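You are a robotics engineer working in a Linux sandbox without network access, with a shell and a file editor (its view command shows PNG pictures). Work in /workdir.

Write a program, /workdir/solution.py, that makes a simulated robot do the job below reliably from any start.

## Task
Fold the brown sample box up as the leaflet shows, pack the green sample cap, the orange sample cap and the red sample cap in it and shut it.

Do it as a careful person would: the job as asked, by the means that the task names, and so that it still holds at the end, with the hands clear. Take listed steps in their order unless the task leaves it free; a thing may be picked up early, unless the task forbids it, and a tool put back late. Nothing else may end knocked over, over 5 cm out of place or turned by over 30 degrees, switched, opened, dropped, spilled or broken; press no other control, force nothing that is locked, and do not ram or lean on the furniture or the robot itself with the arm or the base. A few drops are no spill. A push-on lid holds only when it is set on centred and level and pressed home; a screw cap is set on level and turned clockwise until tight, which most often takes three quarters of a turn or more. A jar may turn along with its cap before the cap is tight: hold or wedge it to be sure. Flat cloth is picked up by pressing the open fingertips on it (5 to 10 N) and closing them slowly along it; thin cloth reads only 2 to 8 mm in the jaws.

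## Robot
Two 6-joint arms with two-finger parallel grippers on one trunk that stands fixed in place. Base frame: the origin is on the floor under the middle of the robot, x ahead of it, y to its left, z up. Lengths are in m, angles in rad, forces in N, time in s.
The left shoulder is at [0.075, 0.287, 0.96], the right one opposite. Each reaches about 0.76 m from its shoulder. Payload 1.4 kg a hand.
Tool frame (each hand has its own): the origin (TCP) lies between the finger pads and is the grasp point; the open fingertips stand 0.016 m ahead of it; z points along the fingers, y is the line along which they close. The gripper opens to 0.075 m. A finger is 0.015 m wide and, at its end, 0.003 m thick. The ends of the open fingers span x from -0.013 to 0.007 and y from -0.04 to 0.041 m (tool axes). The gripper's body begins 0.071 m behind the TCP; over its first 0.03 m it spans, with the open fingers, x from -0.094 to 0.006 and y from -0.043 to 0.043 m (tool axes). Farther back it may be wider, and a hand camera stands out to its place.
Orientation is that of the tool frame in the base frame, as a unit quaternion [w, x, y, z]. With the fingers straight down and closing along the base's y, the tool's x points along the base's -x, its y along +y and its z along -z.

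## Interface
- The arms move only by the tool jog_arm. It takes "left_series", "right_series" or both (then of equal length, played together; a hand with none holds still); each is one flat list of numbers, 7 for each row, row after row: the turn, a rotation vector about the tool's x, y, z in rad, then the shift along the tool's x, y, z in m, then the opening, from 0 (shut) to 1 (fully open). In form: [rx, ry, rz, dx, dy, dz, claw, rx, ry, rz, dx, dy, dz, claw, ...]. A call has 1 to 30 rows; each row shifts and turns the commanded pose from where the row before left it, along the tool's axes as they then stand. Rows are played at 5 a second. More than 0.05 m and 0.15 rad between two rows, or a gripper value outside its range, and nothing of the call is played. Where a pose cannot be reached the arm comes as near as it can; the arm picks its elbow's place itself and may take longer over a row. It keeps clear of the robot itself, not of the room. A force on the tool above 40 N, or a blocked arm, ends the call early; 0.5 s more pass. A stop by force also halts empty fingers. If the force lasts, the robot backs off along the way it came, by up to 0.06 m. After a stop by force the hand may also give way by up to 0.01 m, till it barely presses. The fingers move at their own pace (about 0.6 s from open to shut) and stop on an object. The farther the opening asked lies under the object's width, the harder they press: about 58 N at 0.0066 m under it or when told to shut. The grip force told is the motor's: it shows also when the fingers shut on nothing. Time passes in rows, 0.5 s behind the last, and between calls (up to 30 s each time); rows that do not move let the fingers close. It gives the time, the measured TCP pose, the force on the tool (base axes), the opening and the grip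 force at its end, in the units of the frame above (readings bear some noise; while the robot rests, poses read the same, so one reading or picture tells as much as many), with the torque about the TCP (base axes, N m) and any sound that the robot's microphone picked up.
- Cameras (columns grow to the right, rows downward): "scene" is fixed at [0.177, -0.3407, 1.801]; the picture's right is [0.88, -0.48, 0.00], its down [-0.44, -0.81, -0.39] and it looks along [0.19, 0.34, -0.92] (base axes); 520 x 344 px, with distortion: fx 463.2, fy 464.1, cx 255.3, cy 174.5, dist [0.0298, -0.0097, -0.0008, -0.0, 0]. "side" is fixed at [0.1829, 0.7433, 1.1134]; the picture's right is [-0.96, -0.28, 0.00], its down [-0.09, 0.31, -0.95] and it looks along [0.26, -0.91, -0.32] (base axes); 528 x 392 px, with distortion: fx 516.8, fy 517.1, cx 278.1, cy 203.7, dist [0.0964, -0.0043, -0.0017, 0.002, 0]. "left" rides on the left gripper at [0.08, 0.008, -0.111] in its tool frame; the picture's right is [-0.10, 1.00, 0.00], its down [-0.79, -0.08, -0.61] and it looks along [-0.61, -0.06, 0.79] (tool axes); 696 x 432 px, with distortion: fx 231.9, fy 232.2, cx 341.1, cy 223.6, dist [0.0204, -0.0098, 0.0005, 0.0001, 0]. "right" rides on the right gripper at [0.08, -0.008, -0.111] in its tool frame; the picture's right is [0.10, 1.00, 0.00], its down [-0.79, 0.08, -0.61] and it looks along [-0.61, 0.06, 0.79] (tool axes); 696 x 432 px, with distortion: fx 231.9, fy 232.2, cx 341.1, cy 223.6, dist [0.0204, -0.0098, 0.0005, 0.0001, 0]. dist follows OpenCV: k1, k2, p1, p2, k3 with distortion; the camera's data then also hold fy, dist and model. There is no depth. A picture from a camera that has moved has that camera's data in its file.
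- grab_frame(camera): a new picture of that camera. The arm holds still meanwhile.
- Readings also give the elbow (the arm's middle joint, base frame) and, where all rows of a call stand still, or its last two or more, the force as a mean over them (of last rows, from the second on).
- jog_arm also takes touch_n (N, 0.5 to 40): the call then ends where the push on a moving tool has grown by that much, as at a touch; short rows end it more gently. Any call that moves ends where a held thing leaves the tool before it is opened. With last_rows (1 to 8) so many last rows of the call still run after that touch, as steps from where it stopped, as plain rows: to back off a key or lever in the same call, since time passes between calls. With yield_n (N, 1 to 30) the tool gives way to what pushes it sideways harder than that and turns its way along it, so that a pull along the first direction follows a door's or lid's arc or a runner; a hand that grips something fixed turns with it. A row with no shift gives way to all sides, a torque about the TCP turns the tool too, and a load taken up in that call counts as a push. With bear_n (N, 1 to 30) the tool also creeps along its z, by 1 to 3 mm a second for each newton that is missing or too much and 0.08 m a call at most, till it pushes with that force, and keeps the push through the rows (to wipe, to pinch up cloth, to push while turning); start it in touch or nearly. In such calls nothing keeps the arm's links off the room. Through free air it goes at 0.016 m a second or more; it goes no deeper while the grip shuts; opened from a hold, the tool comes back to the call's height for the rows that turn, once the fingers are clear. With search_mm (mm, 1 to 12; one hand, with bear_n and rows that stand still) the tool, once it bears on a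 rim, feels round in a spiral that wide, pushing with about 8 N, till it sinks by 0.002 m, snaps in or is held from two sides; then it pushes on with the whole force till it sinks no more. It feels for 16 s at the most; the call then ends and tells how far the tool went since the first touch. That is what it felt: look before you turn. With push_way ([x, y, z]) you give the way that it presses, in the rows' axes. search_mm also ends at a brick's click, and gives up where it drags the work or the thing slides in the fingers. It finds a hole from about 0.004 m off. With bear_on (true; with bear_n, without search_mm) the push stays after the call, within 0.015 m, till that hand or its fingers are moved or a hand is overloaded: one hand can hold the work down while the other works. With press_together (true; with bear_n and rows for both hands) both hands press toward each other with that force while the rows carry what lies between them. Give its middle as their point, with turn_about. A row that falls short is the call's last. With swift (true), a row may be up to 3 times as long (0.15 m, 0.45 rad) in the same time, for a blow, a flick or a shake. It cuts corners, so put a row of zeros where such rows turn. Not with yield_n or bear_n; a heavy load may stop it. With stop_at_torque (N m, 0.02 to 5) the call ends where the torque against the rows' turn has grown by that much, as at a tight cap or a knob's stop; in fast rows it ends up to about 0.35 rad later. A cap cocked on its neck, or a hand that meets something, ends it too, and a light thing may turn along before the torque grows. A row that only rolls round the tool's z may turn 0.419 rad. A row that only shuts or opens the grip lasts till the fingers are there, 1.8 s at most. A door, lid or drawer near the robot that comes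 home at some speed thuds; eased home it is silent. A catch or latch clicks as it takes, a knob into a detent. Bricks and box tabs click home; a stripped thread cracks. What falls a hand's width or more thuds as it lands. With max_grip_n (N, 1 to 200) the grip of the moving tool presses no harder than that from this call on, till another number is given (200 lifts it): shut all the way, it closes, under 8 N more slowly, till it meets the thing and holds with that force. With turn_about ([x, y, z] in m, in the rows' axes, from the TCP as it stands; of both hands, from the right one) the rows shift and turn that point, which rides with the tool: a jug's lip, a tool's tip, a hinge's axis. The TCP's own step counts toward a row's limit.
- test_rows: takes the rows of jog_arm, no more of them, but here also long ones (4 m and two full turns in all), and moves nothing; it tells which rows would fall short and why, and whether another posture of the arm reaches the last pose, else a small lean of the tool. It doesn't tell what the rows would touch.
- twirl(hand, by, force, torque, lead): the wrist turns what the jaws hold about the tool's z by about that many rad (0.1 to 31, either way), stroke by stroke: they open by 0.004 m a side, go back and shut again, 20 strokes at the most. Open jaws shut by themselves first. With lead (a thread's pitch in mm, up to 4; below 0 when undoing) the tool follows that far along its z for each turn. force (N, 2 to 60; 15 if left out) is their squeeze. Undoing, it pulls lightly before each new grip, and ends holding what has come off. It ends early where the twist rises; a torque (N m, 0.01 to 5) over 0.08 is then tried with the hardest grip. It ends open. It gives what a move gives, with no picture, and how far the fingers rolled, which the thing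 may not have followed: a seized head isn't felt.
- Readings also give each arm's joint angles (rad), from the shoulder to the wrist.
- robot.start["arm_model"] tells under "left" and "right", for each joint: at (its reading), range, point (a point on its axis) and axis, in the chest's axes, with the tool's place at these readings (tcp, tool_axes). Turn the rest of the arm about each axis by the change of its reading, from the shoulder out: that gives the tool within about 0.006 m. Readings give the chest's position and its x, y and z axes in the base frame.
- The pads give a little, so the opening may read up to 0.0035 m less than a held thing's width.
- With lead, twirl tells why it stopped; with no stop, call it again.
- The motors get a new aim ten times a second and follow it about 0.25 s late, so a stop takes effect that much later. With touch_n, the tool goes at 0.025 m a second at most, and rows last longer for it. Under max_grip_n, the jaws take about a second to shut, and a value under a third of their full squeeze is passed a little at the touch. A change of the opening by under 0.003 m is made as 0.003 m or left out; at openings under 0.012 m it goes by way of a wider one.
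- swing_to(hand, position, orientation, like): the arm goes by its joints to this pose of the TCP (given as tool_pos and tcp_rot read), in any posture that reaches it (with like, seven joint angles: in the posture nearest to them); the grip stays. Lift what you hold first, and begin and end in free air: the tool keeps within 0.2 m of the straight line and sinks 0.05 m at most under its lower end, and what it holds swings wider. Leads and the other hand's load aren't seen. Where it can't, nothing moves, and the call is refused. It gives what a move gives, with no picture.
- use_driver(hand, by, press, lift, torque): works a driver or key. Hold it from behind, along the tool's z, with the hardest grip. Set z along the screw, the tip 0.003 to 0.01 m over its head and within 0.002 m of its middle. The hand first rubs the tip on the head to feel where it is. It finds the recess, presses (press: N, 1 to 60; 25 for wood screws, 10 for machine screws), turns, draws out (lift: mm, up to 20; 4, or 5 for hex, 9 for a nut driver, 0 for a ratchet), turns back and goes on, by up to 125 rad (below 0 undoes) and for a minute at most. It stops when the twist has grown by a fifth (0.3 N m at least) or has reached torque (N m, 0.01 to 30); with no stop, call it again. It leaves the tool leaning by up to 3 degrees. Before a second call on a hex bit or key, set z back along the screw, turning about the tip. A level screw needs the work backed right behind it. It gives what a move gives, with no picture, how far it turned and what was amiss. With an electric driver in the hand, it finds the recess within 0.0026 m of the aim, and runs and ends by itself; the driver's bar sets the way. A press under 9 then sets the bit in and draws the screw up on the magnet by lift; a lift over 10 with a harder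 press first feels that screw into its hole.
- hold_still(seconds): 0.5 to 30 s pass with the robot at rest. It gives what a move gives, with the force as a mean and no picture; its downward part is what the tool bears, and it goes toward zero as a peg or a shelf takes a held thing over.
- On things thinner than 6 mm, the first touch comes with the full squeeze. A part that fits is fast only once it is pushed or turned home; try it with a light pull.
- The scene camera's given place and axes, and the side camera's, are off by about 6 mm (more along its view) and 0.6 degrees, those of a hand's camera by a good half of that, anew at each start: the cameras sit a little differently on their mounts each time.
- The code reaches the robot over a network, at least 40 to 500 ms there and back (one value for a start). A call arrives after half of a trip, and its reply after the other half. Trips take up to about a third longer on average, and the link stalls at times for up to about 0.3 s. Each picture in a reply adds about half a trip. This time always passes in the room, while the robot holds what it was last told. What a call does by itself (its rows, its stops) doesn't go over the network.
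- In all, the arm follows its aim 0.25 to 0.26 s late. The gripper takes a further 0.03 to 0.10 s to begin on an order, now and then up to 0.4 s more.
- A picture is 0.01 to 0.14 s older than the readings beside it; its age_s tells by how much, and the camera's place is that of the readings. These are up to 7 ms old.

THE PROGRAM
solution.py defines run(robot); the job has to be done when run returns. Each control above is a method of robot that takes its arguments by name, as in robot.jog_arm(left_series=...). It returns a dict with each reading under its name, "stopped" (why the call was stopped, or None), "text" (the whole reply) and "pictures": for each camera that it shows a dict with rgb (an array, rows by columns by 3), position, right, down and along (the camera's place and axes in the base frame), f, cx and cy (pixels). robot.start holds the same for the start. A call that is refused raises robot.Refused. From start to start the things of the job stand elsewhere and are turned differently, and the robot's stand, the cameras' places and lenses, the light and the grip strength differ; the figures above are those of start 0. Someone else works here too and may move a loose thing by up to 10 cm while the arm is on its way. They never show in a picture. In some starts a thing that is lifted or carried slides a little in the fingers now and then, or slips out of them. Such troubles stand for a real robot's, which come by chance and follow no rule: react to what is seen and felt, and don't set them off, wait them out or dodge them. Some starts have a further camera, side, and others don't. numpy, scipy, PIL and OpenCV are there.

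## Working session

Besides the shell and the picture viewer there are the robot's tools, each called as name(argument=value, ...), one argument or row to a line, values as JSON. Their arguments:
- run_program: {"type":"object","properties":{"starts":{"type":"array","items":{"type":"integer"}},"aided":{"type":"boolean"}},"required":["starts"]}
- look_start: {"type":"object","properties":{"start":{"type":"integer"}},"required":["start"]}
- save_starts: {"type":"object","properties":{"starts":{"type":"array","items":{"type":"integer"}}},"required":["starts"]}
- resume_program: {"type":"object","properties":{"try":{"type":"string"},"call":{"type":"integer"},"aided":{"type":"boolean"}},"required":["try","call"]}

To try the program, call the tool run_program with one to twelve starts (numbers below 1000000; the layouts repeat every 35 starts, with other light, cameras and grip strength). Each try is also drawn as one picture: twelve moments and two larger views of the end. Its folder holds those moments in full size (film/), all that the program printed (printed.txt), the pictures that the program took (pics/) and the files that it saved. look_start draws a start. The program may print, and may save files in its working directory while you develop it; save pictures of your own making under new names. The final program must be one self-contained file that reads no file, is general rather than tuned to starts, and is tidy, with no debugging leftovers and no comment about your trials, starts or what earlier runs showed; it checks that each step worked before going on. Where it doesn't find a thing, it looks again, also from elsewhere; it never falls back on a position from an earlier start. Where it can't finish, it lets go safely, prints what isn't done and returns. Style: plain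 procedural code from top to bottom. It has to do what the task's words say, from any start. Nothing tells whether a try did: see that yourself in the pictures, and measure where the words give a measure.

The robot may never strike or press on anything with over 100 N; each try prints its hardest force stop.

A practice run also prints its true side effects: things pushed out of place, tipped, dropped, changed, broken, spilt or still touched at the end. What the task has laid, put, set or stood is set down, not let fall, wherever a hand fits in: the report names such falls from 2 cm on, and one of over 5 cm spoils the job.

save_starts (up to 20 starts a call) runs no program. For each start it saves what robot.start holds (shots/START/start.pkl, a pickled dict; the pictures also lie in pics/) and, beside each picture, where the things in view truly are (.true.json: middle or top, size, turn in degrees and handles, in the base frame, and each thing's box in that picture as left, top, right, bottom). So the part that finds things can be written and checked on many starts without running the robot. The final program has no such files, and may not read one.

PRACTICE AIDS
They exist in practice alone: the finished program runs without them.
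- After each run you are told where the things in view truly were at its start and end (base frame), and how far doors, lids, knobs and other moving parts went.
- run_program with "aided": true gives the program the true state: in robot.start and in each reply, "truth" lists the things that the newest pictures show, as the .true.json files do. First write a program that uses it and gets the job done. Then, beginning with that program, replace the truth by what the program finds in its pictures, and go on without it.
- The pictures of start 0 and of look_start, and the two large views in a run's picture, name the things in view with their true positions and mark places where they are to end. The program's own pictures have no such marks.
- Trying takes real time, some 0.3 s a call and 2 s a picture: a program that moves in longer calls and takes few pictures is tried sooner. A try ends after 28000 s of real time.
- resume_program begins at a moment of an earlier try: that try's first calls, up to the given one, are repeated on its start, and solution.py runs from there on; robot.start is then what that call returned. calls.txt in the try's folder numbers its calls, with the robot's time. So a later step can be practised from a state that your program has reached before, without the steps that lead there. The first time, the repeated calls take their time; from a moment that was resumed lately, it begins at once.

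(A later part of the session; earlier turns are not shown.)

```bash
cd /workdir; cat src/d_moves.py src/e_caps.py
```

```text
# ---------------------------------------------------------------- looking at the box

def box_top():
    return max(solid[:, 2].max() for solid in solids(NOW.box))


def measure(views, guesses, loose, turns, reach):
    """Places the box, scans the loose creases (name -> range) from each guess, and refines the best outcome."""
    outcomes = []
    for guess in guesses:
        box = search(views, {**NOW.box, **guess}, turns, reach)[0]
        box = fit(views, box, dict(x=0.01, y=0.01, yaw=3), (0.001, 0.004), (10, 6)).box
        for name in list(loose) * min(2, len(loose)):
            box[name] = scan(views, box, name, *loose[name])
        outcomes.append((coverage(views, box), box))
    spread = {"x": 0.01, "y": 0.01, "yaw": 3, **dict.fromkeys(PANELS, 0.6), **dict.fromkeys(loose, 6)}
    return fit(views, max(outcomes, key=lambda pair: pair[0])[1], spread, (0.0007, 0.003), (6, 4, 3))


def survey(loose=None, guesses=({},)):
    """Looks at the box with both hands and brings NOW.box up to date. Looks again from higher up if it must."""
    for higher in (0, 0.04, 0.08):
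        middle = spot(30, 0)
        x, y = np.clip(middle[0] - 0.05, 0.3, 0.38), np.clip(middle[1], -0.06, 0.06)
        z = max(TABLE + 0.13, box_top() + 0.05) + higher
        ways = {hand: to(np.array([x, y + s * 0.15, z]), facing(0, 8, -s * 8), 0) for hand, s in SIDE.items()}
        for hand in HANDS:
            rise(hand, z - 0.03)
        for hand in HANDS:
            if SIDE[hand] * (ARM[hand].aim["at"][1] - y) < -0.05:
                travel({hand: ways[hand]})
        travel(ways, hold=4, max_grip_n=FULL_GRIP)
        views = [take_view(hand) for hand in HANDS]
        for turns, reach in (((-15, -10, -5, 0, 5, 10, 15), 0.05), (np.arange(-180, 180, 6), 0.25)):
            result = measure(views, guesses, loose or {}, turns, reach)
            if result.hits > 70 and result.share > 0.7:
                NOW.box = result.box
                return
    raise Trouble("the box can't be made out in the pictures")


# ---------------------------------------------------------------- simple moves

def rise(hand, z):
    """Straight up to a height, or as far toward it as the arm reaches."""
    at, turn = ARM[hand].aim["at"], ARM[hand].aim["turn"]
    for height in np.arange(z, at[2] + 0.01, -0.015):
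        if can_reach(hand, np.append(at[:2], height), turn):
            return go(hand, to(np.append(at[:2], height), push=np.zeros(3)), hold=0)


def come(hand, way, alone=True):
    """Brings a hand to a place over the work. Unless the other hand is holding the box, it makes room."""
    parting = {OTHER[hand]: resting(OTHER[hand])} if alone else {}
    travel({hand: way, **parting}, max_grip_n=FULL_GRIP)


def hover(hand, way, over=0.012, high=0.06, tries=2, alone=True, up=UP):
    """Comes down to just over a waypoint, and settles there."""
    come(hand, dict(way, at=way["at"] + high * up), alone)
    go(hand, to(way["at"] + over * up), step=0.015, hold=3)
    settle(hand, tries)


def press(hand, at, turn, force, alone=True):
    """Holds the card down with the closed fingertips."""
    hover(hand, to(at, turn, 0), high=0.075, tries=1, alone=alone)
    go(hand, to(at), to(push=-force * UP), step=0.005, push_step=2.5)


def lift_off(hand, height=0.075):
    go(hand, to(push=np.zeros(3)), to(ARM[hand].aim["at"] + height * UP), push_step=7, hold=0)


def check_card(hand):
    if not 0.9 < gap(hand) < 6:
        raise Trouble(f"the {hand} hand isn't holding the card")


def take(hand, at, turn, opening=30, high=0.06, alone=True):
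    """Grips standing card by its faces."""
    hover(hand, to(at, turn, opening), 0.03, high, 1, alone, -turn[:, 2])
    go(hand, to(at), step=0.012, hold=2)
    go(hand, to(gap=0), hold=2, max_grip_n=40)
    check_card(hand)


def leave(hand, opening=30, back=0.05):
    aim = ARM[hand].aim
    go(hand, to(gap=opening), to(), to(aim["at"] - back * aim["turn"][:, 2]), hold=0, max_grip_n=FULL_GRIP)


def leaning(yaw, to_u=0.0, to_v=0.0):
    """Tool axes in the box's frame: looking toward yaw, with the fingers tipped toward u and v."""
    return rot(along(np.radians(to_v), -np.radians(to_u), 0)) @ facing(NOW.box["yaw"] + yaw)


def astride(out, pitch, roll):
    """Tool axes with the jaws across a crease whose panel points to out. The tool looks along the crease, away from
    the robot; pitch tips the fingers that way, and roll outward."""
    axis = along(out[1], -out[0], 0)
    return about(axis, roll) @ facing(np.degrees(np.arctan(axis[1] / axis[0])), pitch)


def finger(out, outer, opening, x):
    """The tip of the finger on the outer (1) or inner (-1) side of a crease, when the jaws stand astride it."""
    return fingertip(x, outer * np.sign(astride(out, 0, 0)[:, 1] @ along(*out, 0)) * opening / 2)


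def first_reachable(hand, options, poses):
    """The first option for which the hand reaches all of poses(option) with room to spare, else the roomiest."""
    rooms = []
    for option in options:
        rooms.append(min(clearance(hand, *pose) for pose in poses(option)))
        if rooms[-1] > 0.018:
            break
    if max(rooms) < -0.005:
        raise Trouble(f"the box lies out of the {hand} hand's reach")
    return options[np.argmax(rooms)]


def back_off():
    """Lets go and draws both hands out of the work."""
    for hand in HANDS:
        aim_here(hand)
        aim = ARM[hand].aim
        if aim["at"][2] > TABLE + 0.12 and gap(hand) < 0.9:
            continue
        try:
            if 50 < gap(hand) < 62 and aim["gap"] == 0:
                go(hand, to(np.append(aim["at"][:2], max(TABLE + 0.011, aim["at"][2] - 0.06))), step=0.008)
            leave(hand, min(75, gap(hand) + 20), 0.04)
            rise(hand, TABLE + 0.13)
        except Trouble:
            aim_here(hand)


def achieve(what, done, act, tries, loose=None, guesses=({},)):
    """Acts and looks until the box shows what is wanted."""
    for _ in range(tries):
        if done():
            return
        try:
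            act()
        except (Trouble, NOW.robot.Refused) as trouble:
            print(f"{what}: {trouble}")
            back_off()
        survey(loose, guesses)
    if not done():
        raise Trouble(f"couldn't {what}")


# ---------------------------------------------------------------- shifting the box

def lies_at(x, y, yaw, near=0.014, degrees=5):
    return np.hypot(NOW.box["x"] - x, NOW.box["y"] - y) < near and abs(wrap(NOW.box["yaw"] - yaw)) < degrees


# Small panels, in the box's frame: a fingertip on one of them takes the blank along in any direction
DRAG_POINTS = [(u, s * v) for s in (1, -1) for u, v in ((-88, 121), (0, 122), (85, 121), (180, 111))] + [(246, 0), (-134, 0)]


def drag_stroke(goal, pivot):
    """Slides the flat blank under two fingertips: to the pivot, then round it, then to the goal."""
    middle, twist = spot(50, 0, 3), wrap(goal[2] - NOW.box["yaw"])
    end = np.append(goal[:2], middle[2]) + about(UP, goal[2]) @ (0.05, 0, 0)
    if abs(twist) > 30:
        end = np.append(pivot, middle[2])
        twist = 0 if norm(end - middle) > 0.045 else np.clip(twist, -70, 70)

    def track(u, v, share):
        return np.array([middle + (end - middle) * part + about(UP, twist * part) @ (spot(u, v, 3) - middle)
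                         for part in np.linspace(0, 1.1 * share, 9)])

    def turn(hand, at):
        return facing(-SIDE[hand] * 15, np.interp(at[0], (0.22, 0.36, 0.42, 0.56), (-18, -5, 8, 30)), -SIDE[hand] * 14)

    def pulls(hand, places):
        ways = [(b, (b - a) / max(norm(b - a), 1e-4)) for a, b in zip(places, places[1:])]
        return [to(at + 0.003 * way, turn(hand, at), push=4 * way - 9 * UP) for at, way in ways]

    options = []
    for share in (1, 0.7, 0.4):
        tracks = [track(u, v, share) for u, v in DRAG_POINTS]
        tracks = [places for places in tracks if places[:, 0].min() > max(0.24, table_edges()[0] + 0.025)]
        options += [(np.abs(left[:, :2] - (0.38, 0.15)).mean() + np.abs(right[:, :2] - (0.38, -0.15)).mean() - share,
                     share, {"left": left, "right": right})
                    for left in tracks for right in tracks if (left - right)[:, 1].min() > 0.15]
    for _, share, tips in sorted(options, key=lambda option: option[0]):
        if all(can_reach(hand, at + lift * UP, turn(hand, at)) for hand in HANDS for at in tips[hand] for lift in (0, 0.05)):
            break
    else:
        raise Trouble("the blank lies out of reach")
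    travel({hand: to(tips[hand][0] + 0.04 * UP, turn(hand, tips[hand][0]), 0) for hand in HANDS})
    move({hand: [to(tips[hand][0] + 0.01 * UP)] for hand in HANDS}, step=0.015, hold=2)
    move({hand: [to(tips[hand][0]), to(push=-9 * UP)] for hand in HANDS}, step=0.005, push_step=3)
    move({hand: pulls(hand, tips[hand]) for hand in HANDS}, step=0.015)
    move({hand: [to(where(hand)[0], push=np.zeros(3)), to(where(hand)[0] + 0.05 * UP)] for hand in HANDS}, hold=0)
    x, y = (middle + (end - middle) * share - about(UP, twist * share) @ along(0.05, 0, 0))[:2]
    NOW.box.update(x=x, y=y, yaw=NOW.box["yaw"] + twist * share)


def carry_stroke(goal):
    """Slides the box toward the goal by one of its standing sides, as far as one grip allows."""
    start = np.array([NOW.box[key] for key in POSE])
    change = np.array([goal[0] - start[0], goal[1] - start[1], wrap(goal[2] - start[2])])

    def pose(share, side, heading, pitch):
        x, y, yaw = start + change * share
        return np.array([x, y, TABLE + 0.022]) + about(UP, yaw) @ (0, side * 0.102, 0), facing(yaw + heading, pitch)

    sides = [s for name, s in SIDE.items() if abs(NOW.box[name + " side"] - 90) < 15]
    manners = [(0, 0), (0, 12), (180, 0)] + [(180, 12)] * int(NOW.box["back"] < 20)
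    options = [(-10 * share + pitch / 20 - 3 * SIDE[hand] * pose(share / 2, s, 0, 0)[0][1], hand, share, s, heading, pitch)
               for hand in HANDS for s in sides for heading, pitch in manners for share in (1, 0.6, 0.3)]
    for _, hand, share, *grip in sorted(options):
        path = [pose(part, *grip) for part in np.linspace(0, share, 9)]
        if all(can_reach(hand, at + lift * UP, turn) for at, turn in path for lift in (0, 0.06)):
            take(hand, *path[0])
            go(hand, *[to(at + 0.002 * UP, turn) for at, turn in path[1:]], hold=2)
            NOW.box.update(zip(POSE, start + change * share))
            leave(hand)
            return
    raise Trouble("no side of the box can be gripped")


def bring(goal):
    achieve("bring the box into place", lambda: lies_at(*goal), lambda: carry_stroke(goal), 7)


# ---------------------------------------------------------------- creasing

KEPT = 0.585  # the share of a fold that stays when the card is let go


def pinch(hand, crease, out, length, roll, grip):
    """Starts a flat crease: one finger holds the card down behind it, the other catches the edge and rolls it up."""
    at = spot(*(np.array(crease) - (66 - length) * np.array(out)), 3)
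    pitch = first_reachable(hand, range(0, 18, 2), lambda p: [(at, astride(out, p, 32), finger(out, -1, 50, 1))])
    x = 1 if pitch < 8 else 5
    hover(hand, to(at, astride(out, pitch, roll), 72, point=finger(out, -1, 75, x)))
    go(hand, to(at), to(push=-16 * UP), step=0.005, push_step=3)
    go(hand, to(gap=40, point=finger(out, -1, 66, x)), hold=2, max_grip_n=grip)
    go(hand, to(turn=astride(out, pitch, 32), point=finger(out, -1, 50, x)), turn_step=0.09, hold=0)
    go(hand, to(gap=75, point=finger(out, -1, 75, x)), to(push=np.zeros(3)), to(at + 0.01 * UP),
       to(at + 0.05 * UP, astride(out, pitch, 5)), push_step=10, hold=0, max_grip_n=FULL_GRIP)


def lying_low(crease, out, far, pitch):
    """The place, axes and point of a hand whose lower fingertip skims the table, far from a crease."""
    return spot(*(np.array(crease) + far * np.array(out)), 4.5), astride(out, pitch, -62), finger(out, 1, 30, 5)


def fork(hand, crease, out, length, depth, pitch, alone=True):
    """Slides one finger under a raised panel, to depth from its crease, and closes the other on it."""
    at, turn, point = lying_low(crease, out, length + 8, pitch)
    hover(hand, to(at, turn, 30, point=point), over=0.0025, high=0.055, alone=alone)
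    go(hand, *[to(lying_low(crease, out, far, pitch)[0]) for far in (length + 2, depth)], step=0.006, hold=2)
    go(hand, to(point=finger(out, 1, 16, 5)), to(gap=0, point=finger(out, 1, -8, 5)), hold=2, max_grip_n=50)
    use(hand, fingertip(5))
    check_card(hand)


def fold(hand, crease, out, length, top, slide):
    """Folds a panel over to top degrees and eases it back. The box slides along to keep the arm in reach."""
    def pose(angle, pitch, slid):
        far = 19 * cos(angle) + slid
        return spot(*(np.array(crease) + far * np.array(out)), 3 + 19 * sin(angle)), astride(out, pitch, angle - 90)

    def over(pitch):
        return [pose(angle, pitch, slide * (angle - 28) / (top - 28)) for angle in np.linspace(38, top, 8)]

    pitch = first_reachable(hand, range(8, 36, 2), lambda p: over(p) + [lying_low(crease, out, length + 8, p)])
    fork(hand, crease, out, length, 21, pitch)
    go(hand, *[to(*step) for step in over(pitch)], hold=2)
    wait(8)
    go(hand, *[to(*pose(top * (KEPT + (1 - KEPT) * share), pitch, slide * share)) for share in np.linspace(1, 0, 5)])
    leave(hand)


def start_crease(hand, names, crease, out, length, elsewhere):
    """Pinches, each time a little differently, until the panel's edge stands high enough for a finger."""
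    manners = zip(cycle((0, 0, 1, 0.5, -0.5)), cycle((-4.2, -4.2, -5.7, -3.2)), cycle((10, 10, 13)))

    def act():
        shift, roll, grip = next(manners)
        pinch(hand, np.array(crease) + shift * np.array(elsewhere), out, length, roll, grip)

    achieve("lift the " + names[0], lambda: length * sin(sum(NOW.box[name] for name in names)) > 9.5, act, 16,
            dict.fromkeys(names[:1], (0, 44)))


def stand_up(hand, name, crease, out, length, top=152, slide=0):
    """Folds a panel to top degrees, so that it springs back to where it is wanted."""
    def act():
        start_crease(hand, [name], crease, out, length, 20 * np.abs(out[::-1]))
        fold(hand, crease, out, length, top, slide)
        NOW.box[name] = top * KEPT

    ears = {child: (-30, 20) for child, panel in PANELS.items() if panel[0] == name}
    achieve("fold the " + name, lambda: NOW.box[name] > top * KEPT - 12, act, 3, {name: (0, 110), **ears})

# ---------------------------------------------------------------- handling the caps

# x, y, z in the tool frame and radius: the open fingertips, the gripper's body, the wrist and the camera
HAND_BALLS = np.array([(-5, -39, 6, 8), (-5, 39, 6, 8), (-70, -25, -90, 24), (-70, 25, -90, 24), (-15, -25, -90, 24),
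                       (-15, 25, -90, 24), (-44, 0, -166, 42), (88, 0, -111, 34)]) / 1000
GRIP_HEIGHT = TABLE + 0.009


def footprint(pieces):
    return paint(GRID.shape[:2], [cell(piece) for piece in pieces])


def obstacles(colour):
    """What stands around a cap, as name -> (top, distance map)."""
    x, y = np.moveaxis(GRID, -1, 0)
    tops = [(solid[:, 2].max() - TABLE, solid) for solid in solids(NOW.box)]
    caps = [np.linalg.norm(GRID - place, axis=-1) - CAP_RADIUS for other, place in NOW.caps.items() if other != colour]
    return {"leaflets": (LEAFLET_TOP, NOW.leaflets),
            "trunk": (TRUNK[2], distances((x < TRUNK[0]) & (np.abs(y) < TRUNK[1]))),
            "walls": (TABLE + 0.046, distances(footprint([solid for top, solid in tops if top > 0.012]))),
            "lid": (box_top(), distances(footprint([solid for top, solid in tops if top > 0.055]))),
            "caps": (TABLE + CAP_HEIGHT, np.min(caps + [np.ones(x.shape)], axis=0))}


def crowding(around, path):
    """A cost that grows as the hand, along a path, comes within 2 cm of what stands around."""
    balls = np.array([at + (HAND_BALLS[:, :3] - fingertip()) @ turn.T for at, turn in path])
    gaps = [np.maximum(sample(far, cell(balls)), balls[..., 2] - top) - HAND_BALLS[:, 3] for top, far in around.values()]
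    return (np.maximum(0, 1 - np.array(gaps) / 0.02) ** 2).sum()


def plan_carry(colour, goal, end_yaw, tried):
    """The hand and the path that carry a cap low and level to its goal with the most room, by a grip not yet tried."""
    start, around = NOW.caps[colour], obstacles(colour)
    elbowed = np.array([min(start[0], goal[0]), max(tuple(start), tuple(goal))[1]])
    options = []
    for detour, corner in enumerate(((start + goal) / 2, elbowed)):
        track = np.vstack([np.linspace(start, corner, 9), np.linspace(corner, goal, 9)[1:]])
        lifts = np.interp(sample(around["walls"][1], cell(track)), (0.055, 0.085), (0.054, 0.034))
        places = np.column_stack([np.vstack([start, track, goal]), GRIP_HEIGHT + np.r_[0, lifts, 0.002]])
        for pitch in (0, 10, 20, 30):
            for yaw in range(-90, 91, 15):
                yaws = np.interp(range(len(places)), (3, 15), (yaw, yaw if end_yaw is None else end_yaw))
                path = [(at, facing(heading, pitch)) for at, heading in zip(places, yaws)]
                likeness = sum(max(0, 1 - abs(yaw - other) / 40) for other in tried)
                options.append((crowding(around, path) + likeness + 0.1 * detour + pitch / 100 + abs(yaw) / 1000, yaw, path))
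    for _, yaw, path in sorted(options, key=lambda option: option[0]):
        for hand in HANDS[::1 if start[1] + goal[1] > 0 else -1]:
            if all(can_reach(hand, *step) for step in [(at + 0.08 * UP, turn) for at, turn in (path[0], path[-1])] + path):
                tried.append(yaw)
                return hand, path
    raise Trouble(f"the {colour} cap is out of reach")


def locate(colour):
    """Looks for a cap from several places over the table."""
    for x, y in ((0.29, 0.29), (0.36, 0.12), (0.22, 0.42)):
        for hand in HANDS:
            rise(hand, box_top() + 0.04)
        z = max(TABLE + 0.17, box_top() + 0.05)
        travel({hand: to(np.array([x, y * SIDE[hand], z]), facing(0), 75) for hand in HANDS}, hold=3)
        place = find_cap([take_view(camera) for camera in ("scene", *HANDS)], colour)
        if place is not None:
            NOW.caps[colour] = place
            return
    raise Trouble(f"the {colour} cap isn't to be seen")


def check_cap(hand):
    if not 50 < gap(hand) < 62:
        raise Trouble(f"the {hand} hand isn't holding the cap")


def carry_cap(colour, hand, path):
    at, turn = path[0]
    come(hand, to(at + 0.08 * UP, turn, 75))
    go(hand, to(at + 0.07 * UP), hold=4)
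    seen = find_cap([take_view(hand)], colour)
    if seen is None or norm(seen - at[:2]) > 0.025:
        raise Trouble("it isn't where it was")
    at = np.append(seen, at[2])
    go(hand, to(at + 0.026 * UP), step=0.015, hold=2)
    settle(hand, tries=1)
    go(hand, to(at), step=0.008, hold=2)
    if where(hand)[0][2] > at[2] + 0.006:
        raise Trouble("the fingers don't get down beside it")
    go(hand, to(gap=0), hold=3, max_grip_n=15)
    check_cap(hand)
    go(hand, to(np.append(seen, path[1][0][2])), *[to(*step) for step in path[2:-1]], hold=2)
    check_cap(hand)
    settle(hand, tries=1)
    go(hand, to(path[-1][0]), step=0.008, hold=2)
    check_cap(hand)
    if where(hand)[0][2] > GRIP_HEIGHT + 0.009:
        raise Trouble("it doesn't get down to its place")
    NOW.caps[colour] = where(hand)[0][:2]
    go(hand, to(gap=66), to(), to(path[-1][0] + 0.04 * UP), to(path[-1][0] + 0.08 * UP), hold=0, max_grip_n=FULL_GRIP)


def move_cap(colour, goal, end_yaw=None):
    """Sets a cap down at a goal; finds it anew if it has been moved or has slipped."""
    tried = []
    for _ in range(7):
        try:
            return carry_cap(colour, *plan_carry(colour, goal, end_yaw, tried))
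        except (Trouble, NOW.robot.Refused) as trouble:
            print(f"{colour} cap: {trouble}")
            back_off()
        locate(colour)
    raise Trouble(f"couldn't move the {colour} cap")


def working_area(route, box):
    """The distance of each cell from where the box, and the hands lying low beside it, will pass."""
    pieces = []
    poses = [[NOW.box[key] for key in POSE]] + [NOW.places[name] for name in route]
    for a, b in zip(poses, poses[1:]):
        for share in np.linspace(0, 1, 12):
            pose = np.add(a, share * np.array([b[0] - a[0], b[1] - a[1], wrap(b[2] - a[2])]))
            pieces += [solid[solid[:, 2] < TABLE + 0.05] for solid in solids({**box, **dict(zip(POSE, pose))})]
    for name, (x, y, yaw) in zip(route, poses[1:]):
        pieces += [flat([x, y]) + flat(zone) / 1000 @ about(UP, yaw).T for zone in LOW_ZONES.get(name, [])]
    return distances(footprint([piece for piece in pieces if len(piece)]))


def reach_map(hand):
    return np.linalg.norm(GRID - shoulder(hand)[:2], axis=-1)


def best_place(colour, worth):
    """The cell of most worth among those where a cap stands safely and can be taken up again."""
    around, reach = obstacles(colour), np.minimum(*map(reach_map, HANDS))
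    fits = ((distances(~NOW.free) > 0.045) & (around["caps"][1] > 0.055) & (around["walls"][1] > 0.05)
            & (reach > 0.21) & (reach < 0.56) & (around["trunk"][1] > 0.075))
    worth = worth + 0.2 * np.minimum(around["leaflets"][1], 0.13)
    return GRID.reshape(-1, 2)[np.where(fits, worth, -np.inf).argmax()]


def clear_way(route, **folds):
    """Parks the caps away from where the box, with the given folds, will be worked on."""
    leeway = np.minimum(working_area(route, {**NOW.box, **folds}), 0.07)
    for colour in CAPS * 2:
        place = NOW.caps[colour]
        reach = reach_map("left" if place[1] > 0 else "right")
        goal = best_place(colour, leeway - 0.02 * np.linalg.norm(GRID - place, axis=-1) - 0.1 * np.maximum(reach, 0.42)
                          - (GRID[..., 1] * place[1] < 0))
        present, better = sample(leeway, cell(np.array([place, goal])))
        if present < min(0.045, better - 0.012):
            move_cap(colour, goal)
```

```bash
cd /workdir; cat src/f_steps.py src/z_run.py src/dbg.py
```

```text
# ---------------------------------------------------------------- the steps

FRONTWARD, LIDWARD = (-1, 0), (1, 0)
FLEX = 0.0005  # how far a fingertip gives sideways, unseen by the joints, for each newton
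# Where a hand lies low on the table beside the box, for each of the box's working places
LOW_ZONES = {"left side": [rectangle(-70, 130, -270, 0), rectangle(-155, 262, -200, 0)],
             "right side": [rectangle(-70, 130, 0, 270), rectangle(-155, 262, 0, 200)],
             "front": [rectangle(-285, 0, -80, 110)], "lid": [rectangle(0, 390, -100, 110)]}
ROUTE = ("right side", "left side", "right side", "front", "lid")
SLOTS = ((-11, 59), (24, 0), (-11, -59))


def set_up():
    """Calibrates, finds the table and the caps, and chooses where the box is to lie for each step."""
    views = calibrate()
    map_table(views[1:])
    for colour in CAPS:
        NOW.caps[colour] = find_cap(views, colour)
        if NOW.caps[colour] is None:
            locate(colour)
    near, far, right = table_edges()
    left = {x: room((x, 0), (0, 1)) for x in (0.4, 0.44, 0.48)}
    x, y = np.clip(far - 0.2, 0.395, 0.41), np.clip(right + 0.35, -0.05, 0.06)
    shift = np.clip(0.325 - min(left.values()), 0, 0.03)
    NOW.places = {"pivot": (np.clip(min(near + 0.15, far - 0.255), 0.33, 0.43), y / 2),
                  "right side": (x, 0.035, 194), "left side": (x, -0.035 - shift, 166),
                  "front": (np.clip(near + 0.19, 0.34, 0.42), y, 98),
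                  "lid": (max(0.365, near + 0.13), np.clip(min(y, left[0.4] - 0.5), -0.14, 0), 98),
                  "right wing": (max(0.38, near + 0.13), 0.01, 225),
                  "left wing": (max(0.365, near + 0.13), np.clip(left[0.48] - 0.45, -0.13, -0.02), 135),
                  "flap": (max(0.375, near + 0.13), np.clip(left[0.44] - 0.38, -0.04, 0), 86)}


def fold_sides():
    """The blank is turned lid toward the robot, so that each hand has the other-named side next to it."""
    clear_way(ROUTE)
    for hand in HANDS[::-1]:
        goal = NOW.places[hand + " side"]
        if hand == "right":
            achieve("turn the blank round", lambda: lies_at(*goal), lambda: drag_stroke(goal, NOW.places["pivot"]), 14)
        bring(goal)
        out = (0, -SIDE[hand])
        stand_up(hand, OTHER[hand] + " side", (20, out[1] * 101.5), out, 41, slide=70)


def fold_ear(hand, name):
    """Grips an ear from above and twists it in, its tip lifted over the slots, while the other hand holds the base."""
    side, end = SIDE[OTHER[hand]], PANELS[name][2][0]
    hinge = np.array([end * 63.2, side * (101.5 + 22.5 * cos(NOW.box[OTHER[hand] + " side"]))])

    def pose(angle, pitch):
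        way, lift = np.array([end * cos(angle), -side * sin(angle)]), min(angle, 90) / 30
        heading = NOW.box["yaw"] + np.degrees(np.arctan2(way[1], way[0]))
        return spot(*hinge + 33 * way, 23 + lift), facing(heading, pitch + lift)

    def arc(option):
        return [pose(angle, option[1]) for angle in np.linspace(option[0], 147, 10)]

    options = [(start, pitch) for start in np.arange(max(0, NOW.box[name]), 120, 3) for pitch in (0, 3, 6, 9)]
    start, pitch = first_reachable(hand, sorted(options, key=sum), arc)
    press(OTHER[hand], spot(0, -side * 54, 3), leaning(180, -5, side * 27), 9)
    take(hand, pose((start + NOW.box[name]) / 2, pitch)[0], pose(start, pitch)[1], 40, alone=False)
    go(hand, *[to(*step) for step in arc((start, pitch))[1:]], turn_step=0.14, hold=2)
    check_card(hand)
    wait(8)
    go(hand, *[to(*pose(angle, pitch)) for angle in np.linspace(147, 87, 4)], turn_step=0.14)
    leave(hand)
    lift_off(OTHER[hand])
    NOW.box[name] = 87


def fold_ears():
    for hand in HANDS[::-1]:
        for name in (OTHER[hand] + " front ear", OTHER[hand] + " back ear"):
            bring(NOW.places[OTHER[hand] + " side"])
            achieve("fold the " + name, lambda: NOW.box[name] > 50, lambda: fold_ear(hand, name), 4, {name: (-30, 100)})
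            NOW.box[name] = 87


def on_front(front, top, far, off=0.0, v=0.0):
    """A place on the straight inner wall: far from its crease, and off its outer face."""
    angle = front + top
    return spot(-66.7 - 41 * cos(front) - (6.8 + far) * cos(angle) - off * sin(angle), v,
                1.5 + 41 * sin(front) + (6.8 + far) * sin(angle) - off * cos(angle))


def hold_for_front():
    press("left", spot(25, -25, 3), leaning(-110, -38, -8), 16)


def raise_front():
    """Takes the inner wall and lifts the whole front by it, pulling inward so that the base crease takes the bend."""
    def way(front, force):
        top = 20 - front / 10
        return to(on_front(front, top, 15, v=12), astride(FRONTWARD, 18, front + top - 90),
                  push=force * along(sin(front), 0, cos(front)))

    start_crease("right", ["top", "inner"], (-111, 10), FRONTWARD, 43.5, (0, 20))
    hold_for_front()
    fork("right", (-66.7, 12), FRONTWARD, 88, 66, 18, alone=False)
    go("right", *[way(front, 3.5) for front in np.linspace(12, 93, 8)], hold=2)
    wait(6)
    go("right", *[way(front, 0) for front in np.linspace(90, 55, 4)])
    leave("right", back=0.045)
    lift_off("left")
    NOW.box.update(front=52, top=16)


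def roll_front():
    """One finger rolls the inner wall over and down; the jaws squeeze both walls together and press the tabs home."""
    def way(at, lean, opening, push=None):
        return to(at, astride(FRONTWARD, 12, -lean), opening, push, finger(FRONTWARD, -1, opening + 3, 5))

    def over(front, top, lean, opening, force, off=3):
        return way(on_front(front, top, 27, off), lean, opening, force * along(sin(front + top), 0, cos(front + top)))

    def inside(z, opening, lean=0):
        return way(spot(opening - 66.7, 0, z), lean, opening)

    hold_for_front()
    front, top = NOW.box["front"], NOW.box["top"] + NOW.box["inner"]
    if top < 70:
        first = over(front, top, 50, 45, 0, off=14)
        come("right", dict(first, at=first["at"] + along(-0.02, 0, 0.04)), alone=False)
        go("right", first, hold=2)
        go("right", over(front + 3, top + 4, 50, 45, 0), over(72, top + 6, 48, 45, 1.5), over(90, top + 9, 45, 45, 3),
           over(90, 60, 38, 45, 4.5), over(90, 75, 30, 42, 5), over(90, 90, 22, 40, 4), step=0.01, hold=0)
    else:
        hover("right", way(spot(-70, 0, 52), 35, 43), over=0, alone=False)
        go("right", way(spot(-50, 0, 54), 30, 43, along(2, 0, 0)), way(spot(-31, 0, 48), 24, 41, along(2, 0, -1)), step=0.01)
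    servo({"right": [inside(36, 35, 12), inside(28, 33, 4), inside(21, 31), inside(16, 29), inside(15, 27)]}, 14, step=0.008)
    go("right", *[inside(14, opening) for opening in (23, 19, 15, 10)], step=0.008)
    go("right", to(gap=0))
    go("right", to(), max_grip_n=12)
    for force in (12, 20, 26, 32):
        go("right", to(push=-force * UP), push_step=3, hold=2)
        if "click" in NOW.sounds:
            break
    go("right", to(push=np.zeros(3)), hold=0)
    leave("right", 35, 0.06)
    press("right", spot(-62, 0, 45), astride(FRONTWARD, 12, 0), 22, alone=False)
    lift_off("right")
    lift_off("left")


def fold_front():
    clear_way(ROUTE[3:])
    bring(NOW.places["front"])
    achieve("raise the front wall", lambda: NOW.box["front"] > 35, raise_front, 3, {"front": (0, 90), "top": (0, 60)})
    achieve("roll the front wall over and lock it", lambda: NOW.box["front"] > 82, roll_front, 5,
            {"front": (30, 94), "top": (0, 92)},
            ({}, dict(front=89, top=89, inner=91), dict(front=52, top=54, inner=63)))
    NOW.box.update(front=89, top=89, inner=91)


def on_lid(back, lid, far, off=0.0, v=0.0):
    """A place on the lid: far from its crease, and off its inner face."""
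    angle = back + lid
    return spot(66.6 + 41 * cos(back) + far * cos(angle) - off * sin(angle), v,
                1.5 + 41 * sin(back) + far * sin(angle) + off * cos(angle))


def behind_lid(back, lid, opening=0, force=None):
    """A left fingertip against the lid's outside. While the lid is low, that is near its free edge."""
    angle = back + lid
    far = np.interp(angle, (30, 85), (132 if NOW.box["flap"] < 30 else 90, 66))
    lean = np.interp(angle, (30, 90, 138, 147, 153), (62, 48, 45, 39, 35))
    push = None if force is None else force * along(-sin(angle), 0, cos(angle))
    return to(on_lid(back, lid, far, -1.5), astride(LIDWARD, max(2, 14 - angle / 8), -lean), opening, push,
              finger(LIDWARD, -1, opening + 3, 4))


def behind_back(back, lean):
    """The open left jaws, one fingertip against the back wall's outside and the other over the lid."""
    return to(on_lid(back, 0, -11, -3), astride(LIDWARD, 2, -lean), 72, point=finger(LIDWARD, 1, 75, 4))


def hold_front_wall():
    press("right", spot(-62.5, 0, 44), leaning(-90, 35, -10), 15)
    go("right", to(push=along(2.5, 0, -15)))


def get_behind(first):
    """The left hand comes in from behind the box."""
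    come("left", dict(first, at=first["at"] + along(0.055, 0, 0.08)), alone=False)
    go("left", to(first["at"] + along(0.045, 0, 0.007)), first, step=0.015)


def prop_lid():
    """Tips the box by one of its sides, so that a left finger gets under the flat lid."""
    def pose(tilt, side):
        edge, tip = spot(-68, 0), about(along(0, -1, 0), tilt)
        return edge + tip @ (spot(15, side * 102, 22) - edge), tip @ facing(NOW.box["yaw"])

    side = first_reachable("right", (1, -1), lambda s: [pose(10, s), (pose(0, s)[0] + 0.06 * UP, pose(0, s)[1])])
    take("right", *pose(0, side))
    go("right", to(*pose(10, side)), turn_step=0.04, hold=2)
    check_card("right")
    get_behind(behind_lid(4, 0))
    go("right", to(*pose(4, side)), turn_step=0.04, hold=2)
    leave("right", back=0.06)


def push_lid_upright(back, lid):
    go("left", *[behind_lid(angle, max(lid, 0), force=1) for angle in np.linspace(back, 90, 8)], step=0.015)


def draw_back(hand, u):
    aim = ARM[hand].aim
    go(hand, to(aim["at"] + along(u / 1000, 0, 0.02), push=np.zeros(3)), hold=0)


def raise_lid():
    """The lid is the lever: the crease under the back wall bears most, and takes the bend."""
    back, lid = NOW.box["back"], NOW.box["lid"]
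    lying = back + lid < 16
    if lying:
        prop_lid()
    press("right", spot(8, -35, 3), leaning(-90, 33), 15, alone=not lying)
    if not lying:
        get_behind(behind_lid(back - 12, lid))
    push_lid_upright(max(back, 8), lid)
    go("left", behind_lid(90, 7, force=1.5))
    wait(8)
    go("left", *[behind_lid(angle, 0, force=0) for angle in (80, 65, 50, 35)], step=0.015)
    draw_back("left", 50)
    lift_off("right")
    NOW.box["back"] = 48


def fold_back():
    """Caps on the lid's side are first brought round to the front, while the way over the box is still open."""
    ahead = (GRID - spot(0, 0)[:2]) @ along(1, 0, 0)[:2]
    for colour in CAPS:
        if in_box(flat(NOW.caps[colour]))[0] > 30:
            move_cap(colour, best_place(colour, -np.maximum(*map(reach_map, HANDS)) - (ahead > -0.03)))
    clear_way(("lid", "right wing", "left wing", "flap", "lid"), back=48)
    survey()
    bring(NOW.places["lid"])
    achieve("raise the back wall", lambda: NOW.box["back"] > 40, raise_lid, 5, {"back": (0, 90), "lid": (-10, 50)})


def fold_on_lid(hand, name, grips, top):
    """Takes a wing or the flap by its faces, turns it to top degrees and eases it back. A grip is a place on the blank
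    and the slant, toward the hand's own side, from which the fingers come down along the lid."""
    def pose(angle, u, v, slant):
        place, turn = panel_frames({**NOW.box, name: angle})[name]
        x, z = flat([sin(slant), SIDE[hand] * cos(slant)]), flat([-cos(slant), SIDE[hand] * sin(slant)])
        return place + turn @ (u, v, 0) / 1000, turn @ np.array([x, np.cross(z, x), z]).T

    def arc(grip):
        return [pose(angle, *grip) for angle in np.linspace(NOW.box[name], top, 11)]

    grip = first_reachable(hand, grips, arc)
    if name == "flap":
        hold_front_wall()
    else:
        press(OTHER[hand], spot(-20, 0, 3), facing(SIDE[hand] * 30, 10, SIDE[hand] * 10), 12)
    take(hand, *arc(grip)[0], 40, 0.085, alone=False)
    go(hand, *[to(*step) for step in arc(grip)[1:]], turn_step=0.14, hold=2)
    check_card(hand)
    wait(8)
    go(hand, *[to(*pose(angle, *grip)) for angle in np.linspace(top, top * KEPT, 4)], turn_step=0.14)
    leave(hand)
    lift_off(OTHER[hand])
    NOW.box[name] = top * KEPT


def fold_wings():
    """Each hand folds the wing that lies next to it; the left one then folds the flap."""
    jobs = [(hand + " wing", hand, OTHER[hand] + " wing", [(196, -SIDE[hand] * 117, slant) for slant in (27, 22, 32, 17)], 153)
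            for hand in HANDS[::-1]]
    jobs.append(("flap", "left", "flap", [(248, v, slant) for v in (0, 45) for slant in (-30, -38, -46, -54)], 100))
    for place, hand, name, grips, top in jobs:
        bring(NOW.places[place])
        achieve("fold the " + name, lambda: NOW.box[name] > top * KEPT - 14, lambda: fold_on_lid(hand, name, grips, top),
                4, {name: (0, 110), "back": (30, 70)})


def is_packed(view, colour, slot):
    seen = GRID[from_above(view, cap_colours(view)[colour], CAP_HEIGHT) > 0.5]
    places = np.array([in_box(flat(place))[:2] for place in seen]).reshape(-1, 2)
    return (np.linalg.norm(places - slot, axis=1) < 34).sum() > 120


def pack():
    """The farther off a cap stands, the more the fingers lean to take it, and the farther off is its slot."""
    bring(NOW.places["lid"])
    loose = sorted(CAPS, key=lambda colour: norm(NOW.caps[colour] - shoulder("right")[:2]))
    slots = dict(zip(loose, SLOTS))
    for _ in range(3):
        for colour in loose:
            move_cap(colour, spot(*slots[colour])[:2], wrap(NOW.box["yaw"] - 90))
            survey()
        travel({"right": to(spot(0, -10, 110), facing(NOW.box["yaw"] - 90, 12), 75), "left": resting("left")}, hold=4)
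        view = take_view("right")
        loose = [colour for colour in CAPS if not is_packed(view, colour, slots[colour])]
        if not loose:
            return
        for colour in loose:
            locate(colour)
    raise Trouble("the caps don't all lie in the box")


def lower_lid():
    """Stands the back wall up and bends the lid over it. A lid bent before mustn't meet the ears on the way."""
    back, lid = NOW.box["back"], max(NOW.box["lid"], 2)
    hold_front_wall()
    if lid < 25:
        get_behind(behind_lid(back - 14, lid))
        push_lid_upright(back, lid)
        go("left", behind_lid(90, lid, 72, 1.5), hold=3)
        servo({"left": [behind_lid(90, angle, 72) for angle in np.linspace(lid, 57, 5)[1:]]}, 4.5, step=0.012)
    else:
        get_behind(behind_back(back - 8, 62))
        servo({"left": [behind_back(back, lean) for back, lean in ((60, 62), (70, 62), (80, 58), (88, 50), (90, 42))]},
              8, step=0.012)
    go("left", dict(behind_back(90, 35), push=along(-1.5, 0, -3.5)), step=0.012, hold=3)


def over_corner(lid, flap, force=0.0):
    """The right jaws astride the lid's front corner: the steered fingertip on the flap, the other over the lid."""
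    at = on_lid(90, lid, 123 + 22 * cos(flap) + 1.5 * sin(flap), 22 * sin(flap) - 1.5 * cos(flap))
    return to(at + along(FLEX * force, 0, 0), astride(FRONTWARD, 12, 49 - lid), 38, along(force, 0, -force / 2),
              finger(FRONTWARD, 1, 38, 5))


def backstop(force):
    return to(behind_back(90, 35)["at"] - along(FLEX * force, 0, 0), push=along(-force, 0, 0))


def tuck_flap():
    """Bends the flap in, a little farther each time, until it goes down behind the front wall."""
    go("right", to(push=np.zeros(3)), to(spot(-80, 0, 62)), to(spot(-115, 0, 80)), to(spot(-110, 0, 125)), hold=0)
    go("right", over_corner(56, 20), over_corner(61, 35), hold=3)
    settle("right", tries=1)
    path = ((63, 45, 0), (64, 57, 1), (65, 70, 2.5), (66, 85, 4.5), (68, 94, 6))
    move({"left": [backstop(max(2, force)) for *_, force in path], "right": [over_corner(*step) for step in path]}, step=0.005)
    for flap in range(100, 125, 6):
        above, below = (over_corner(lid, flap, 6.5) for lid in (70, 78))
        del above["push"], below["push"]
        servo({"left": [to()] * 2, "right": [above] * 2}, 11, step=0.005, hold=2)
        go("right", below, step=0.005, hold=3)
        short = in_box(where("right")[0]) - in_box(below["at"])
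        if short[2] < 4 and short[0] > -7:
            return
    raise Trouble("the flap doesn't get past the front wall")


def close_lid():
    lower_lid()
    tuck_flap()
    level = astride(FRONTWARD, 12, 3)
    move({"left": [backstop(4), backstop(3)],
          "right": [to(spot(-61, 0, 60), level, push=along(1, 0, -3)), to(spot(-63, 0, 44.5), push=-9 * UP)]}, step=0.006, hold=2)
    wait(8)
    draw_back("left", 60)
    lift_off("right")


def shut():
    bring(NOW.places["lid"])
    achieve("shut the lid", lambda: NOW.box["back"] > 80 and NOW.box["back"] + NOW.box["lid"] > 173, close_lid, 5,
            {"back": (30, 94), "lid": (-10, 100)}, ({}, dict(back=88, lid=94, flap=84), dict(back=55, lid=55, flap=57)))


STEPS = (("finding the things", set_up), ("the sides", fold_sides), ("the ears", fold_ears),
         ("the front wall", fold_front), ("the back wall", fold_back), ("the wings and the flap", fold_wings),
         ("packing the caps", pack), ("shutting the lid", shut))


def begin(robot):
    NOW.robot, NOW.reply = robot, robot.start
    for hand, arm in ARM.items():
        arm.error, arm.friction = np.zeros(17), np.array([JOINT_FRICTION, JOINT_FRICTION])
        arm.aim = dict(gap=gap(hand), point=fingertip())
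        rebase(hand)
        aim_here(hand)


def run(robot):
    begin(robot)
    for done, (_, step) in enumerate(STEPS):
        try:
            step()
        except (Trouble, robot.Refused) as trouble:
            print(f"Stopped: {trouble}. Not done: {', '.join(name for name, _ in STEPS[done:])}.")
            back_off()
            return
    rest(*HANDS)
    print("The box is folded, packed and shut.")

# ======================= development hooks (never in the final file)
import sys, pickle, time, traceback, copy, os
np.set_printoptions(precision=4, suppress=True, linewidth=250)
OUT=open('out.txt','w')
def P(*a): print(*a,file=OUT,flush=True)
NAMES={'left side':'left side','right side':'right side','left front ear':'left front ear','right front ear':'right front ear','left back ear':'left back ear','right back ear':'right back ear','front wall':'front','wall top':'top','inner wall':'inner','back wall':'back','lid':'lid','lid flap':'flap','left lid wing':'left wing','right lid wing':'right wing'}
SH={'left side':'LS','right side':'RS','left front ear':'LFE','right front ear':'RFE','left back ear':'LBE','right back ear':'RBE','front':'FW','top':'WT','inner':'IW','back':'BW','lid':'lid','flap':'LF','left wing':'LW','right wing':'RW'}
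PIV={'front wall':(-66.7,0),'back wall':(66.6,0),'left side':(0,101.5),'right side':(0,-101.5)}
DB=SimpleNamespace(truth={},calls=0,n=0,t0=time.time(),off=np.zeros(3),last='',save=True,base='')
def truth_of(T):
    A=[];Bb=[];d={}
    for t in T:
        n=t['name'][17:]
        if t['name']=='brown sample box': A.append((0,0));Bb.append(t['centre'][:2]); d['z']=t['centre'][2]*1e3-741; d['tilt']=t['tilt']
        if n in PIV: A.append(PIV[n]);Bb.append(t['pivot'][:2])
        if n in NAMES and 'now' in t: d[NAMES[n]]=t['now']
    if len(A)>1:
        A=np.array(A)/1e3;Bb=np.array(Bb); a=A-A.mean(0);b=Bb-Bb.mean(0)
        y=np.degrees(np.arctan2((a[:,0]*b[:,1]-a[:,1]*b[:,0]).sum(),(a*b).sum())); c=Bb.mean(0)-about(UP,y)[:2,:2]@A.mean(0); d.update(x=c[0],y=c[1],yaw=y)
    caps=[t['centre'] for t in T if t['name']=='sample cap']
    if caps: d['caps']=caps
    return d
class Spy:
    def __init__(s,r): s.r=r; s.start=r.start; s.Refused=r.Refused
    def __getattr__(s,k):
        f=getattr(s.r,k)
        def g(**kw):
            r=f(**kw); DB.calls+=1; DB.prev=dict(DB.truth); DB.truth.update(truth_of(r.get('truth',[])))
            extra=[l for l in r['text'].split('\n') if l.strip() and not l.startswith(('left_','right_','t:','chest','left joints','right joints','stops so far'))]
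            if (extra or r['stopped']) and k!='grab_frame': P('  !!',r['t'],[e[:200] for e in extra])
            return r
        return g
def angles(d,ref=None,tol=1.5): return ' '.join(f'{SH[n]}{d[n]:.0f}' for n in SH if n in d and abs(d[n]-(ref or {}).get(n,0))>tol)
def caller():
    f=sys._getframe(2)
    while f.f_code.co_name in ('play','move','go','travel','servo','settle','_play','<lambda>'): f=f.f_back
    return f'{f.f_code.co_name}:{f.f_lineno-f.f_code.co_firstlineno}'
def true_in_box():
    T=DB.truth
    if not NOW.box or 'x' not in T: return ''
    p=in_box(np.array([T['x']+DB.off[0],T['y']+DB.off[1],0])); return f" box[{p[0]:.0f} {p[1]:.0f} {wrap(T['yaw']+DB.off[2]-NOW.box['yaw']):.1f}]"+(f" z{T['z']:.0f} tilt{T['tilt']}" if T.get('tilt') or T.get('z',0)>1.5 else '')
_play=play
def play(targets,**kw):
    try: _play(targets,**kw)
    finally:
        s=f"{caller():16s} t{NOW.reply['t']:.0f}"; v=lambda a: '['+' '.join(f'{x:.0f}' for x in a)+']'
        for h in targets:
            p=where(h)[0]; F=np.array(NOW.reply.get(h+'_mean force',NOW.reply[h+'_force']))
            if NOW.box: s+=f" {h[0]}{v(in_box(p))} e{v(in_box(p)-in_box(ARM[h].aim['at']))} w{gap(h):.0f} F{v(about(UP,-NOW.box['yaw'])@F)}"
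        P(s,angles(DB.truth,NOW.box)+true_in_box())
_take_view=take_view
def take_view(c):
    v=_take_view(c); DB.n+=1; v.n=DB.n
    if DB.save:
        os.makedirs('views',exist_ok=True)
        pickle.dump(dict({k:x for k,x in vars(v).items() if k not in('logs','warmth','card','light')},truth=dict(DB.truth),box=copy.deepcopy(NOW.box),t=NOW.reply['t'],off=DB.off),open(f'views/{DB.n:03d}.pkl','wb'))
    return v
_sight_blank=sight_blank
def sight_blank(view,box):
    ok=_sight_blank(view,box); P('sight',view.camera,ok,np.round((view.seen[0]-view.pose[0])*1e3,1),np.round(np.degrees(rotvec(view.seen[1]@view.pose[1].T)),2),np.round(view.apexes.ravel(),1)); return ok
_fit_arms=fit_arms
def fit_arms(views,box):
    t=time.time(); r=_fit_arms(views,box); T=DB.truth
    if 'x' in T: DB.off=np.array([NOW.box['x']-T['x'],NOW.box['y']-T['y'],wrap(NOW.box['yaw']-T['yaw'])])
    P('fit_arms',len(views),round(r,2),'off',np.round(DB.off*[1e3,1e3,1],1),f'{time.time()-t:.1f}s')
    if len(views)>9:
        for h in HANDS: e=ARM[h].error; P('  ',h,np.round(np.degrees(e[:6]),1),np.round(e[6:9]*1e3,1),np.round(np.degrees(e[9:11]),1),np.round(e[11:14]*1e3,1),np.round(np.degrees(e[14:]),2))
        tr=rot(np.radians(NOW.box['yaw']-box['yaw'])*UP); E=[]
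        for v in views:
            p=flat([NOW.box['x'],NOW.box['y']])+tr@(v.seen[0]-flat([box['x'],box['y']])); w=rotvec(tr@v.seen[1]@v.pose[1].T); tcp=true_pose(v.camera,v.q,ARM[v.camera].error)[0]
            E.append(np.r_[(p-v.pose[0]+np.cross(w,tcp-p))*1e3,np.degrees(w)])
        P('   rms at tcp',np.round(np.sqrt(np.mean(np.square(E),0)),2),'max',np.round(np.abs(E).max(0),2))
    return r
def dump(tag):
    os.makedirs('states',exist_ok=True)
    pickle.dump(dict(now={k:v for k,v in vars(NOW).items() if k not in('robot','reply')},arm={h:vars(a) for h,a in ARM.items()},truth=DB.truth,off=DB.off,calls=DB.calls,n=DB.n),open(f'states/{DB.calls:04d}.pkl','wb'))
    P(f'## state {DB.calls} t{NOW.reply["t"]:.0f} real{time.time()-DB.t0:.0f} {tag}')
def diffs(box):
    T=DB.truth
    return ' '.join(f'{SH[n]}{box[n]:.0f}'+(f'({T[n]:.0f})' if n in T and abs(T[n]-box[n])>2.5 else '') for n in SH if abs(box[n])>2.5 or abs(T.get(n,0))>2.5)
_measure=measure
def measure(views,*a):
    t=time.time(); r=_measure(views,*a); P(f'  measure v{views[0].n} hits{r.hits} share{r.share:.2f} {time.time()-t:.1f}s',diffs(r.box)); return r
_survey=survey
def survey(*a,**k):
    _survey(*a,**k); b=NOW.box; P(f"SURVEY {b['x']:.3f} {b['y']:.3f} {b['yaw']%360:.1f}",diffs(b)+true_in_box()); dump('survey')
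_find_cap=find_cap
def find_cap(views,colour):
    r=_find_cap(views,colour); C=np.array(DB.truth.get('caps',[[0,0,0]]))[:,:2]+DB.off[:2]
    P('  cap',colour,len(views),r,'' if r is None else np.round((r-C[np.argmin(np.linalg.norm(C-r,axis=1))])*1e3,1)); return r
_move_cap=move_cap
def move_cap(colour,goal,*a):
    P('MOVE CAP',colour,NOW.caps[colour],'->',goal); _move_cap(colour,goal,*a); dump('cap')
_print=print
def print(*a,**k):
    _print(*a,**k)
    if 'file' not in k: P('PRINT',*a)
def wrap_step(name,step):
    def f():
        dump('step '+name); step()
        if step is set_up: P('places',{k:np.round(v,3).tolist() for k,v in NOW.places.items()},'edges',np.round(table_edges(),3),'caps',NOW.caps)
    return name,f
ALL=STEPS; STEPS=tuple(wrap_step(*s) for s in STEPS); _run=run
def resume(robot,run_no):
    """loads the state saved at this call"""
    import glob
    folder=glob.glob(f'/workdir/runs/{run_no}*')[0]; S=pickle.load(open(folder+f'/states/{RESUME_CALL:04d}.pkl','rb'))
    NOW.robot,NOW.reply=Spy(robot),robot.start; vars(NOW).update(S['now'])
    for h in HANDS: vars(ARM[h]).update(S['arm'][h])
    DB.truth,DB.off,DB.calls,DB.n=S['truth'],S['off'],S['calls'],S['n']; DB.truth.update(truth_of(robot.start.get('truth',[])))
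def guarded(f):
    try: f()
    except Exception: P(traceback.format_exc()); _print(traceback.format_exc()[-600:])
    dump('end')
def run(robot):
    DB.truth=truth_of(robot.start.get('truth',[])); guarded(lambda:_run(Spy(robot)))
```

```bash
cd /workdir; ls runs | tail -12; grep -n "body\|PRINT\|MOVE CAP" runs/065_start43/out.txt | cut -c1-330 | head -40; echo; grep -n "body\|PRINT\|MOVE CAP" runs/065_start14/out.txt | cut -c1-330 | head -30
```

```text
062_start8
062_start9
063_start12
064_start12
065_start14
065_start19
065_start23
065_start32
065_start37
065_start42
065_start43
065_start64
46:MOVE CAP green [0.2599 0.326 ] -> [0.26  0.384]
58:MOVE CAP orange [ 0.525  -0.1233] -> [ 0.52 -0.3 ]
71:MOVE CAP red [ 0.3847 -0.2405] -> [ 0.592 -0.264]
412:MOVE CAP green [0.263  0.3869] -> [ 0.216 -0.112]
425:MOVE CAP green [ 0.2185 -0.1065] -> [ 0.256 -0.22 ]
426:  !! 774.9 ["stopped in row 14 (right hand): the arm was blocked (arm near the robot's body); the commanded pose is now the measured one"]
428:PRINT green cap: a move was cut short (stopped in row 14 (right hand): the arm was blocked (arm near the robot's body); the commanded pose is now the measured one)
437:  !! 790.8 ["left hand out of reach, approached as far as the arm can: row 1 (row 1: the arm would meet the robot's body; short by 0.012 m and 0.017 rad)"]
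439:PRINT green cap: a move was cut short (None)
445:  !! 803.4 ["right hand out of reach, approached as far as the arm can: row 11 (row 11: the arm would meet the robot's body; short by 0.02 m and 0.105 rad)"]
447:PRINT green cap: a move was cut short (None)
452:  !! 814.1 ["left hand out of reach, approached as far as the arm can: row 13 (row 13: the arm would meet the robot's body; short by 0.006 m and 0.017 rad)"]
454:PRINT green cap: a move was cut short (None)
459:  !! 825.8 ["right hand out of reach, approached as far as the arm can: row 14 (row 14: the arm would meet the robot's body; short by 0.014 m and 0.105 rad)"]
461:PRINT green cap: a move was cut short (None)
466:  !! 836.5 ["right hand out of reach, approached as far as the arm can: row 9 (row 9: the arm would meet the robot's body; short by 0.008 m and 0.035 rad)"]
468:PRINT green cap: a move was cut short (None)
473:  !! 847.0 ["left hand out of reach, approached as far as the arm can: row 13 (row 13: the arm would meet the robot's body; short by 0.004 m and 0.017 rad)"]
475:PRINT green cap: a move was cut short (None)
480:PRINT Stopped: couldn't move the green cap. Not done: the back wall, the wings and the flap, packing the caps, shutting the lid.

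46:MOVE CAP green [0.4539 0.1219] -> [0.236 0.416]
59:MOVE CAP orange [ 0.2797 -0.2886] -> [ 0.392 -0.392]
72:MOVE CAP red [ 0.4689 -0.358 ] -> [ 0.48  -0.392]
424:MOVE CAP green [0.2327 0.4155] -> [ 0.236 -0.184]
434:  !! 775.1 ["left hand out of reach, approached as far as the arm can: row 7 (row 7: the arm would meet the robot's body; short by 0.004 m and 0.0 rad)"]
436:PRINT green cap: a move was cut short (None)
437:  !! 776.0 ["left hand out of reach, approached as far as the arm can: row 1 (row 1: the arm would meet the robot's body; short by 0.014 m and 0.017 rad)"]
454:MOVE CAP green [ 0.2349 -0.1852] -> [ 0.272 -0.296]
612:MOVE CAP green [ 0.2791 -0.2984] -> [ 0.3029 -0.1595]
616:PRINT green cap: it isn't where it was
640:MOVE CAP orange [ 0.3928 -0.3919] -> [ 0.3571 -0.1166]
658:MOVE CAP red [ 0.4787 -0.3928] -> [ 0.4203 -0.1434]
680:MOVE CAP green [ 0.2998 -0.155 ] -> [ 0.3037 -0.1593]
702:MOVE CAP green [ 0.2999 -0.1534] -> [ 0.3032 -0.1591]
722:PRINT Stopped: the caps don't all lie in the box. Not done: packing the caps, shutting the lid.
```

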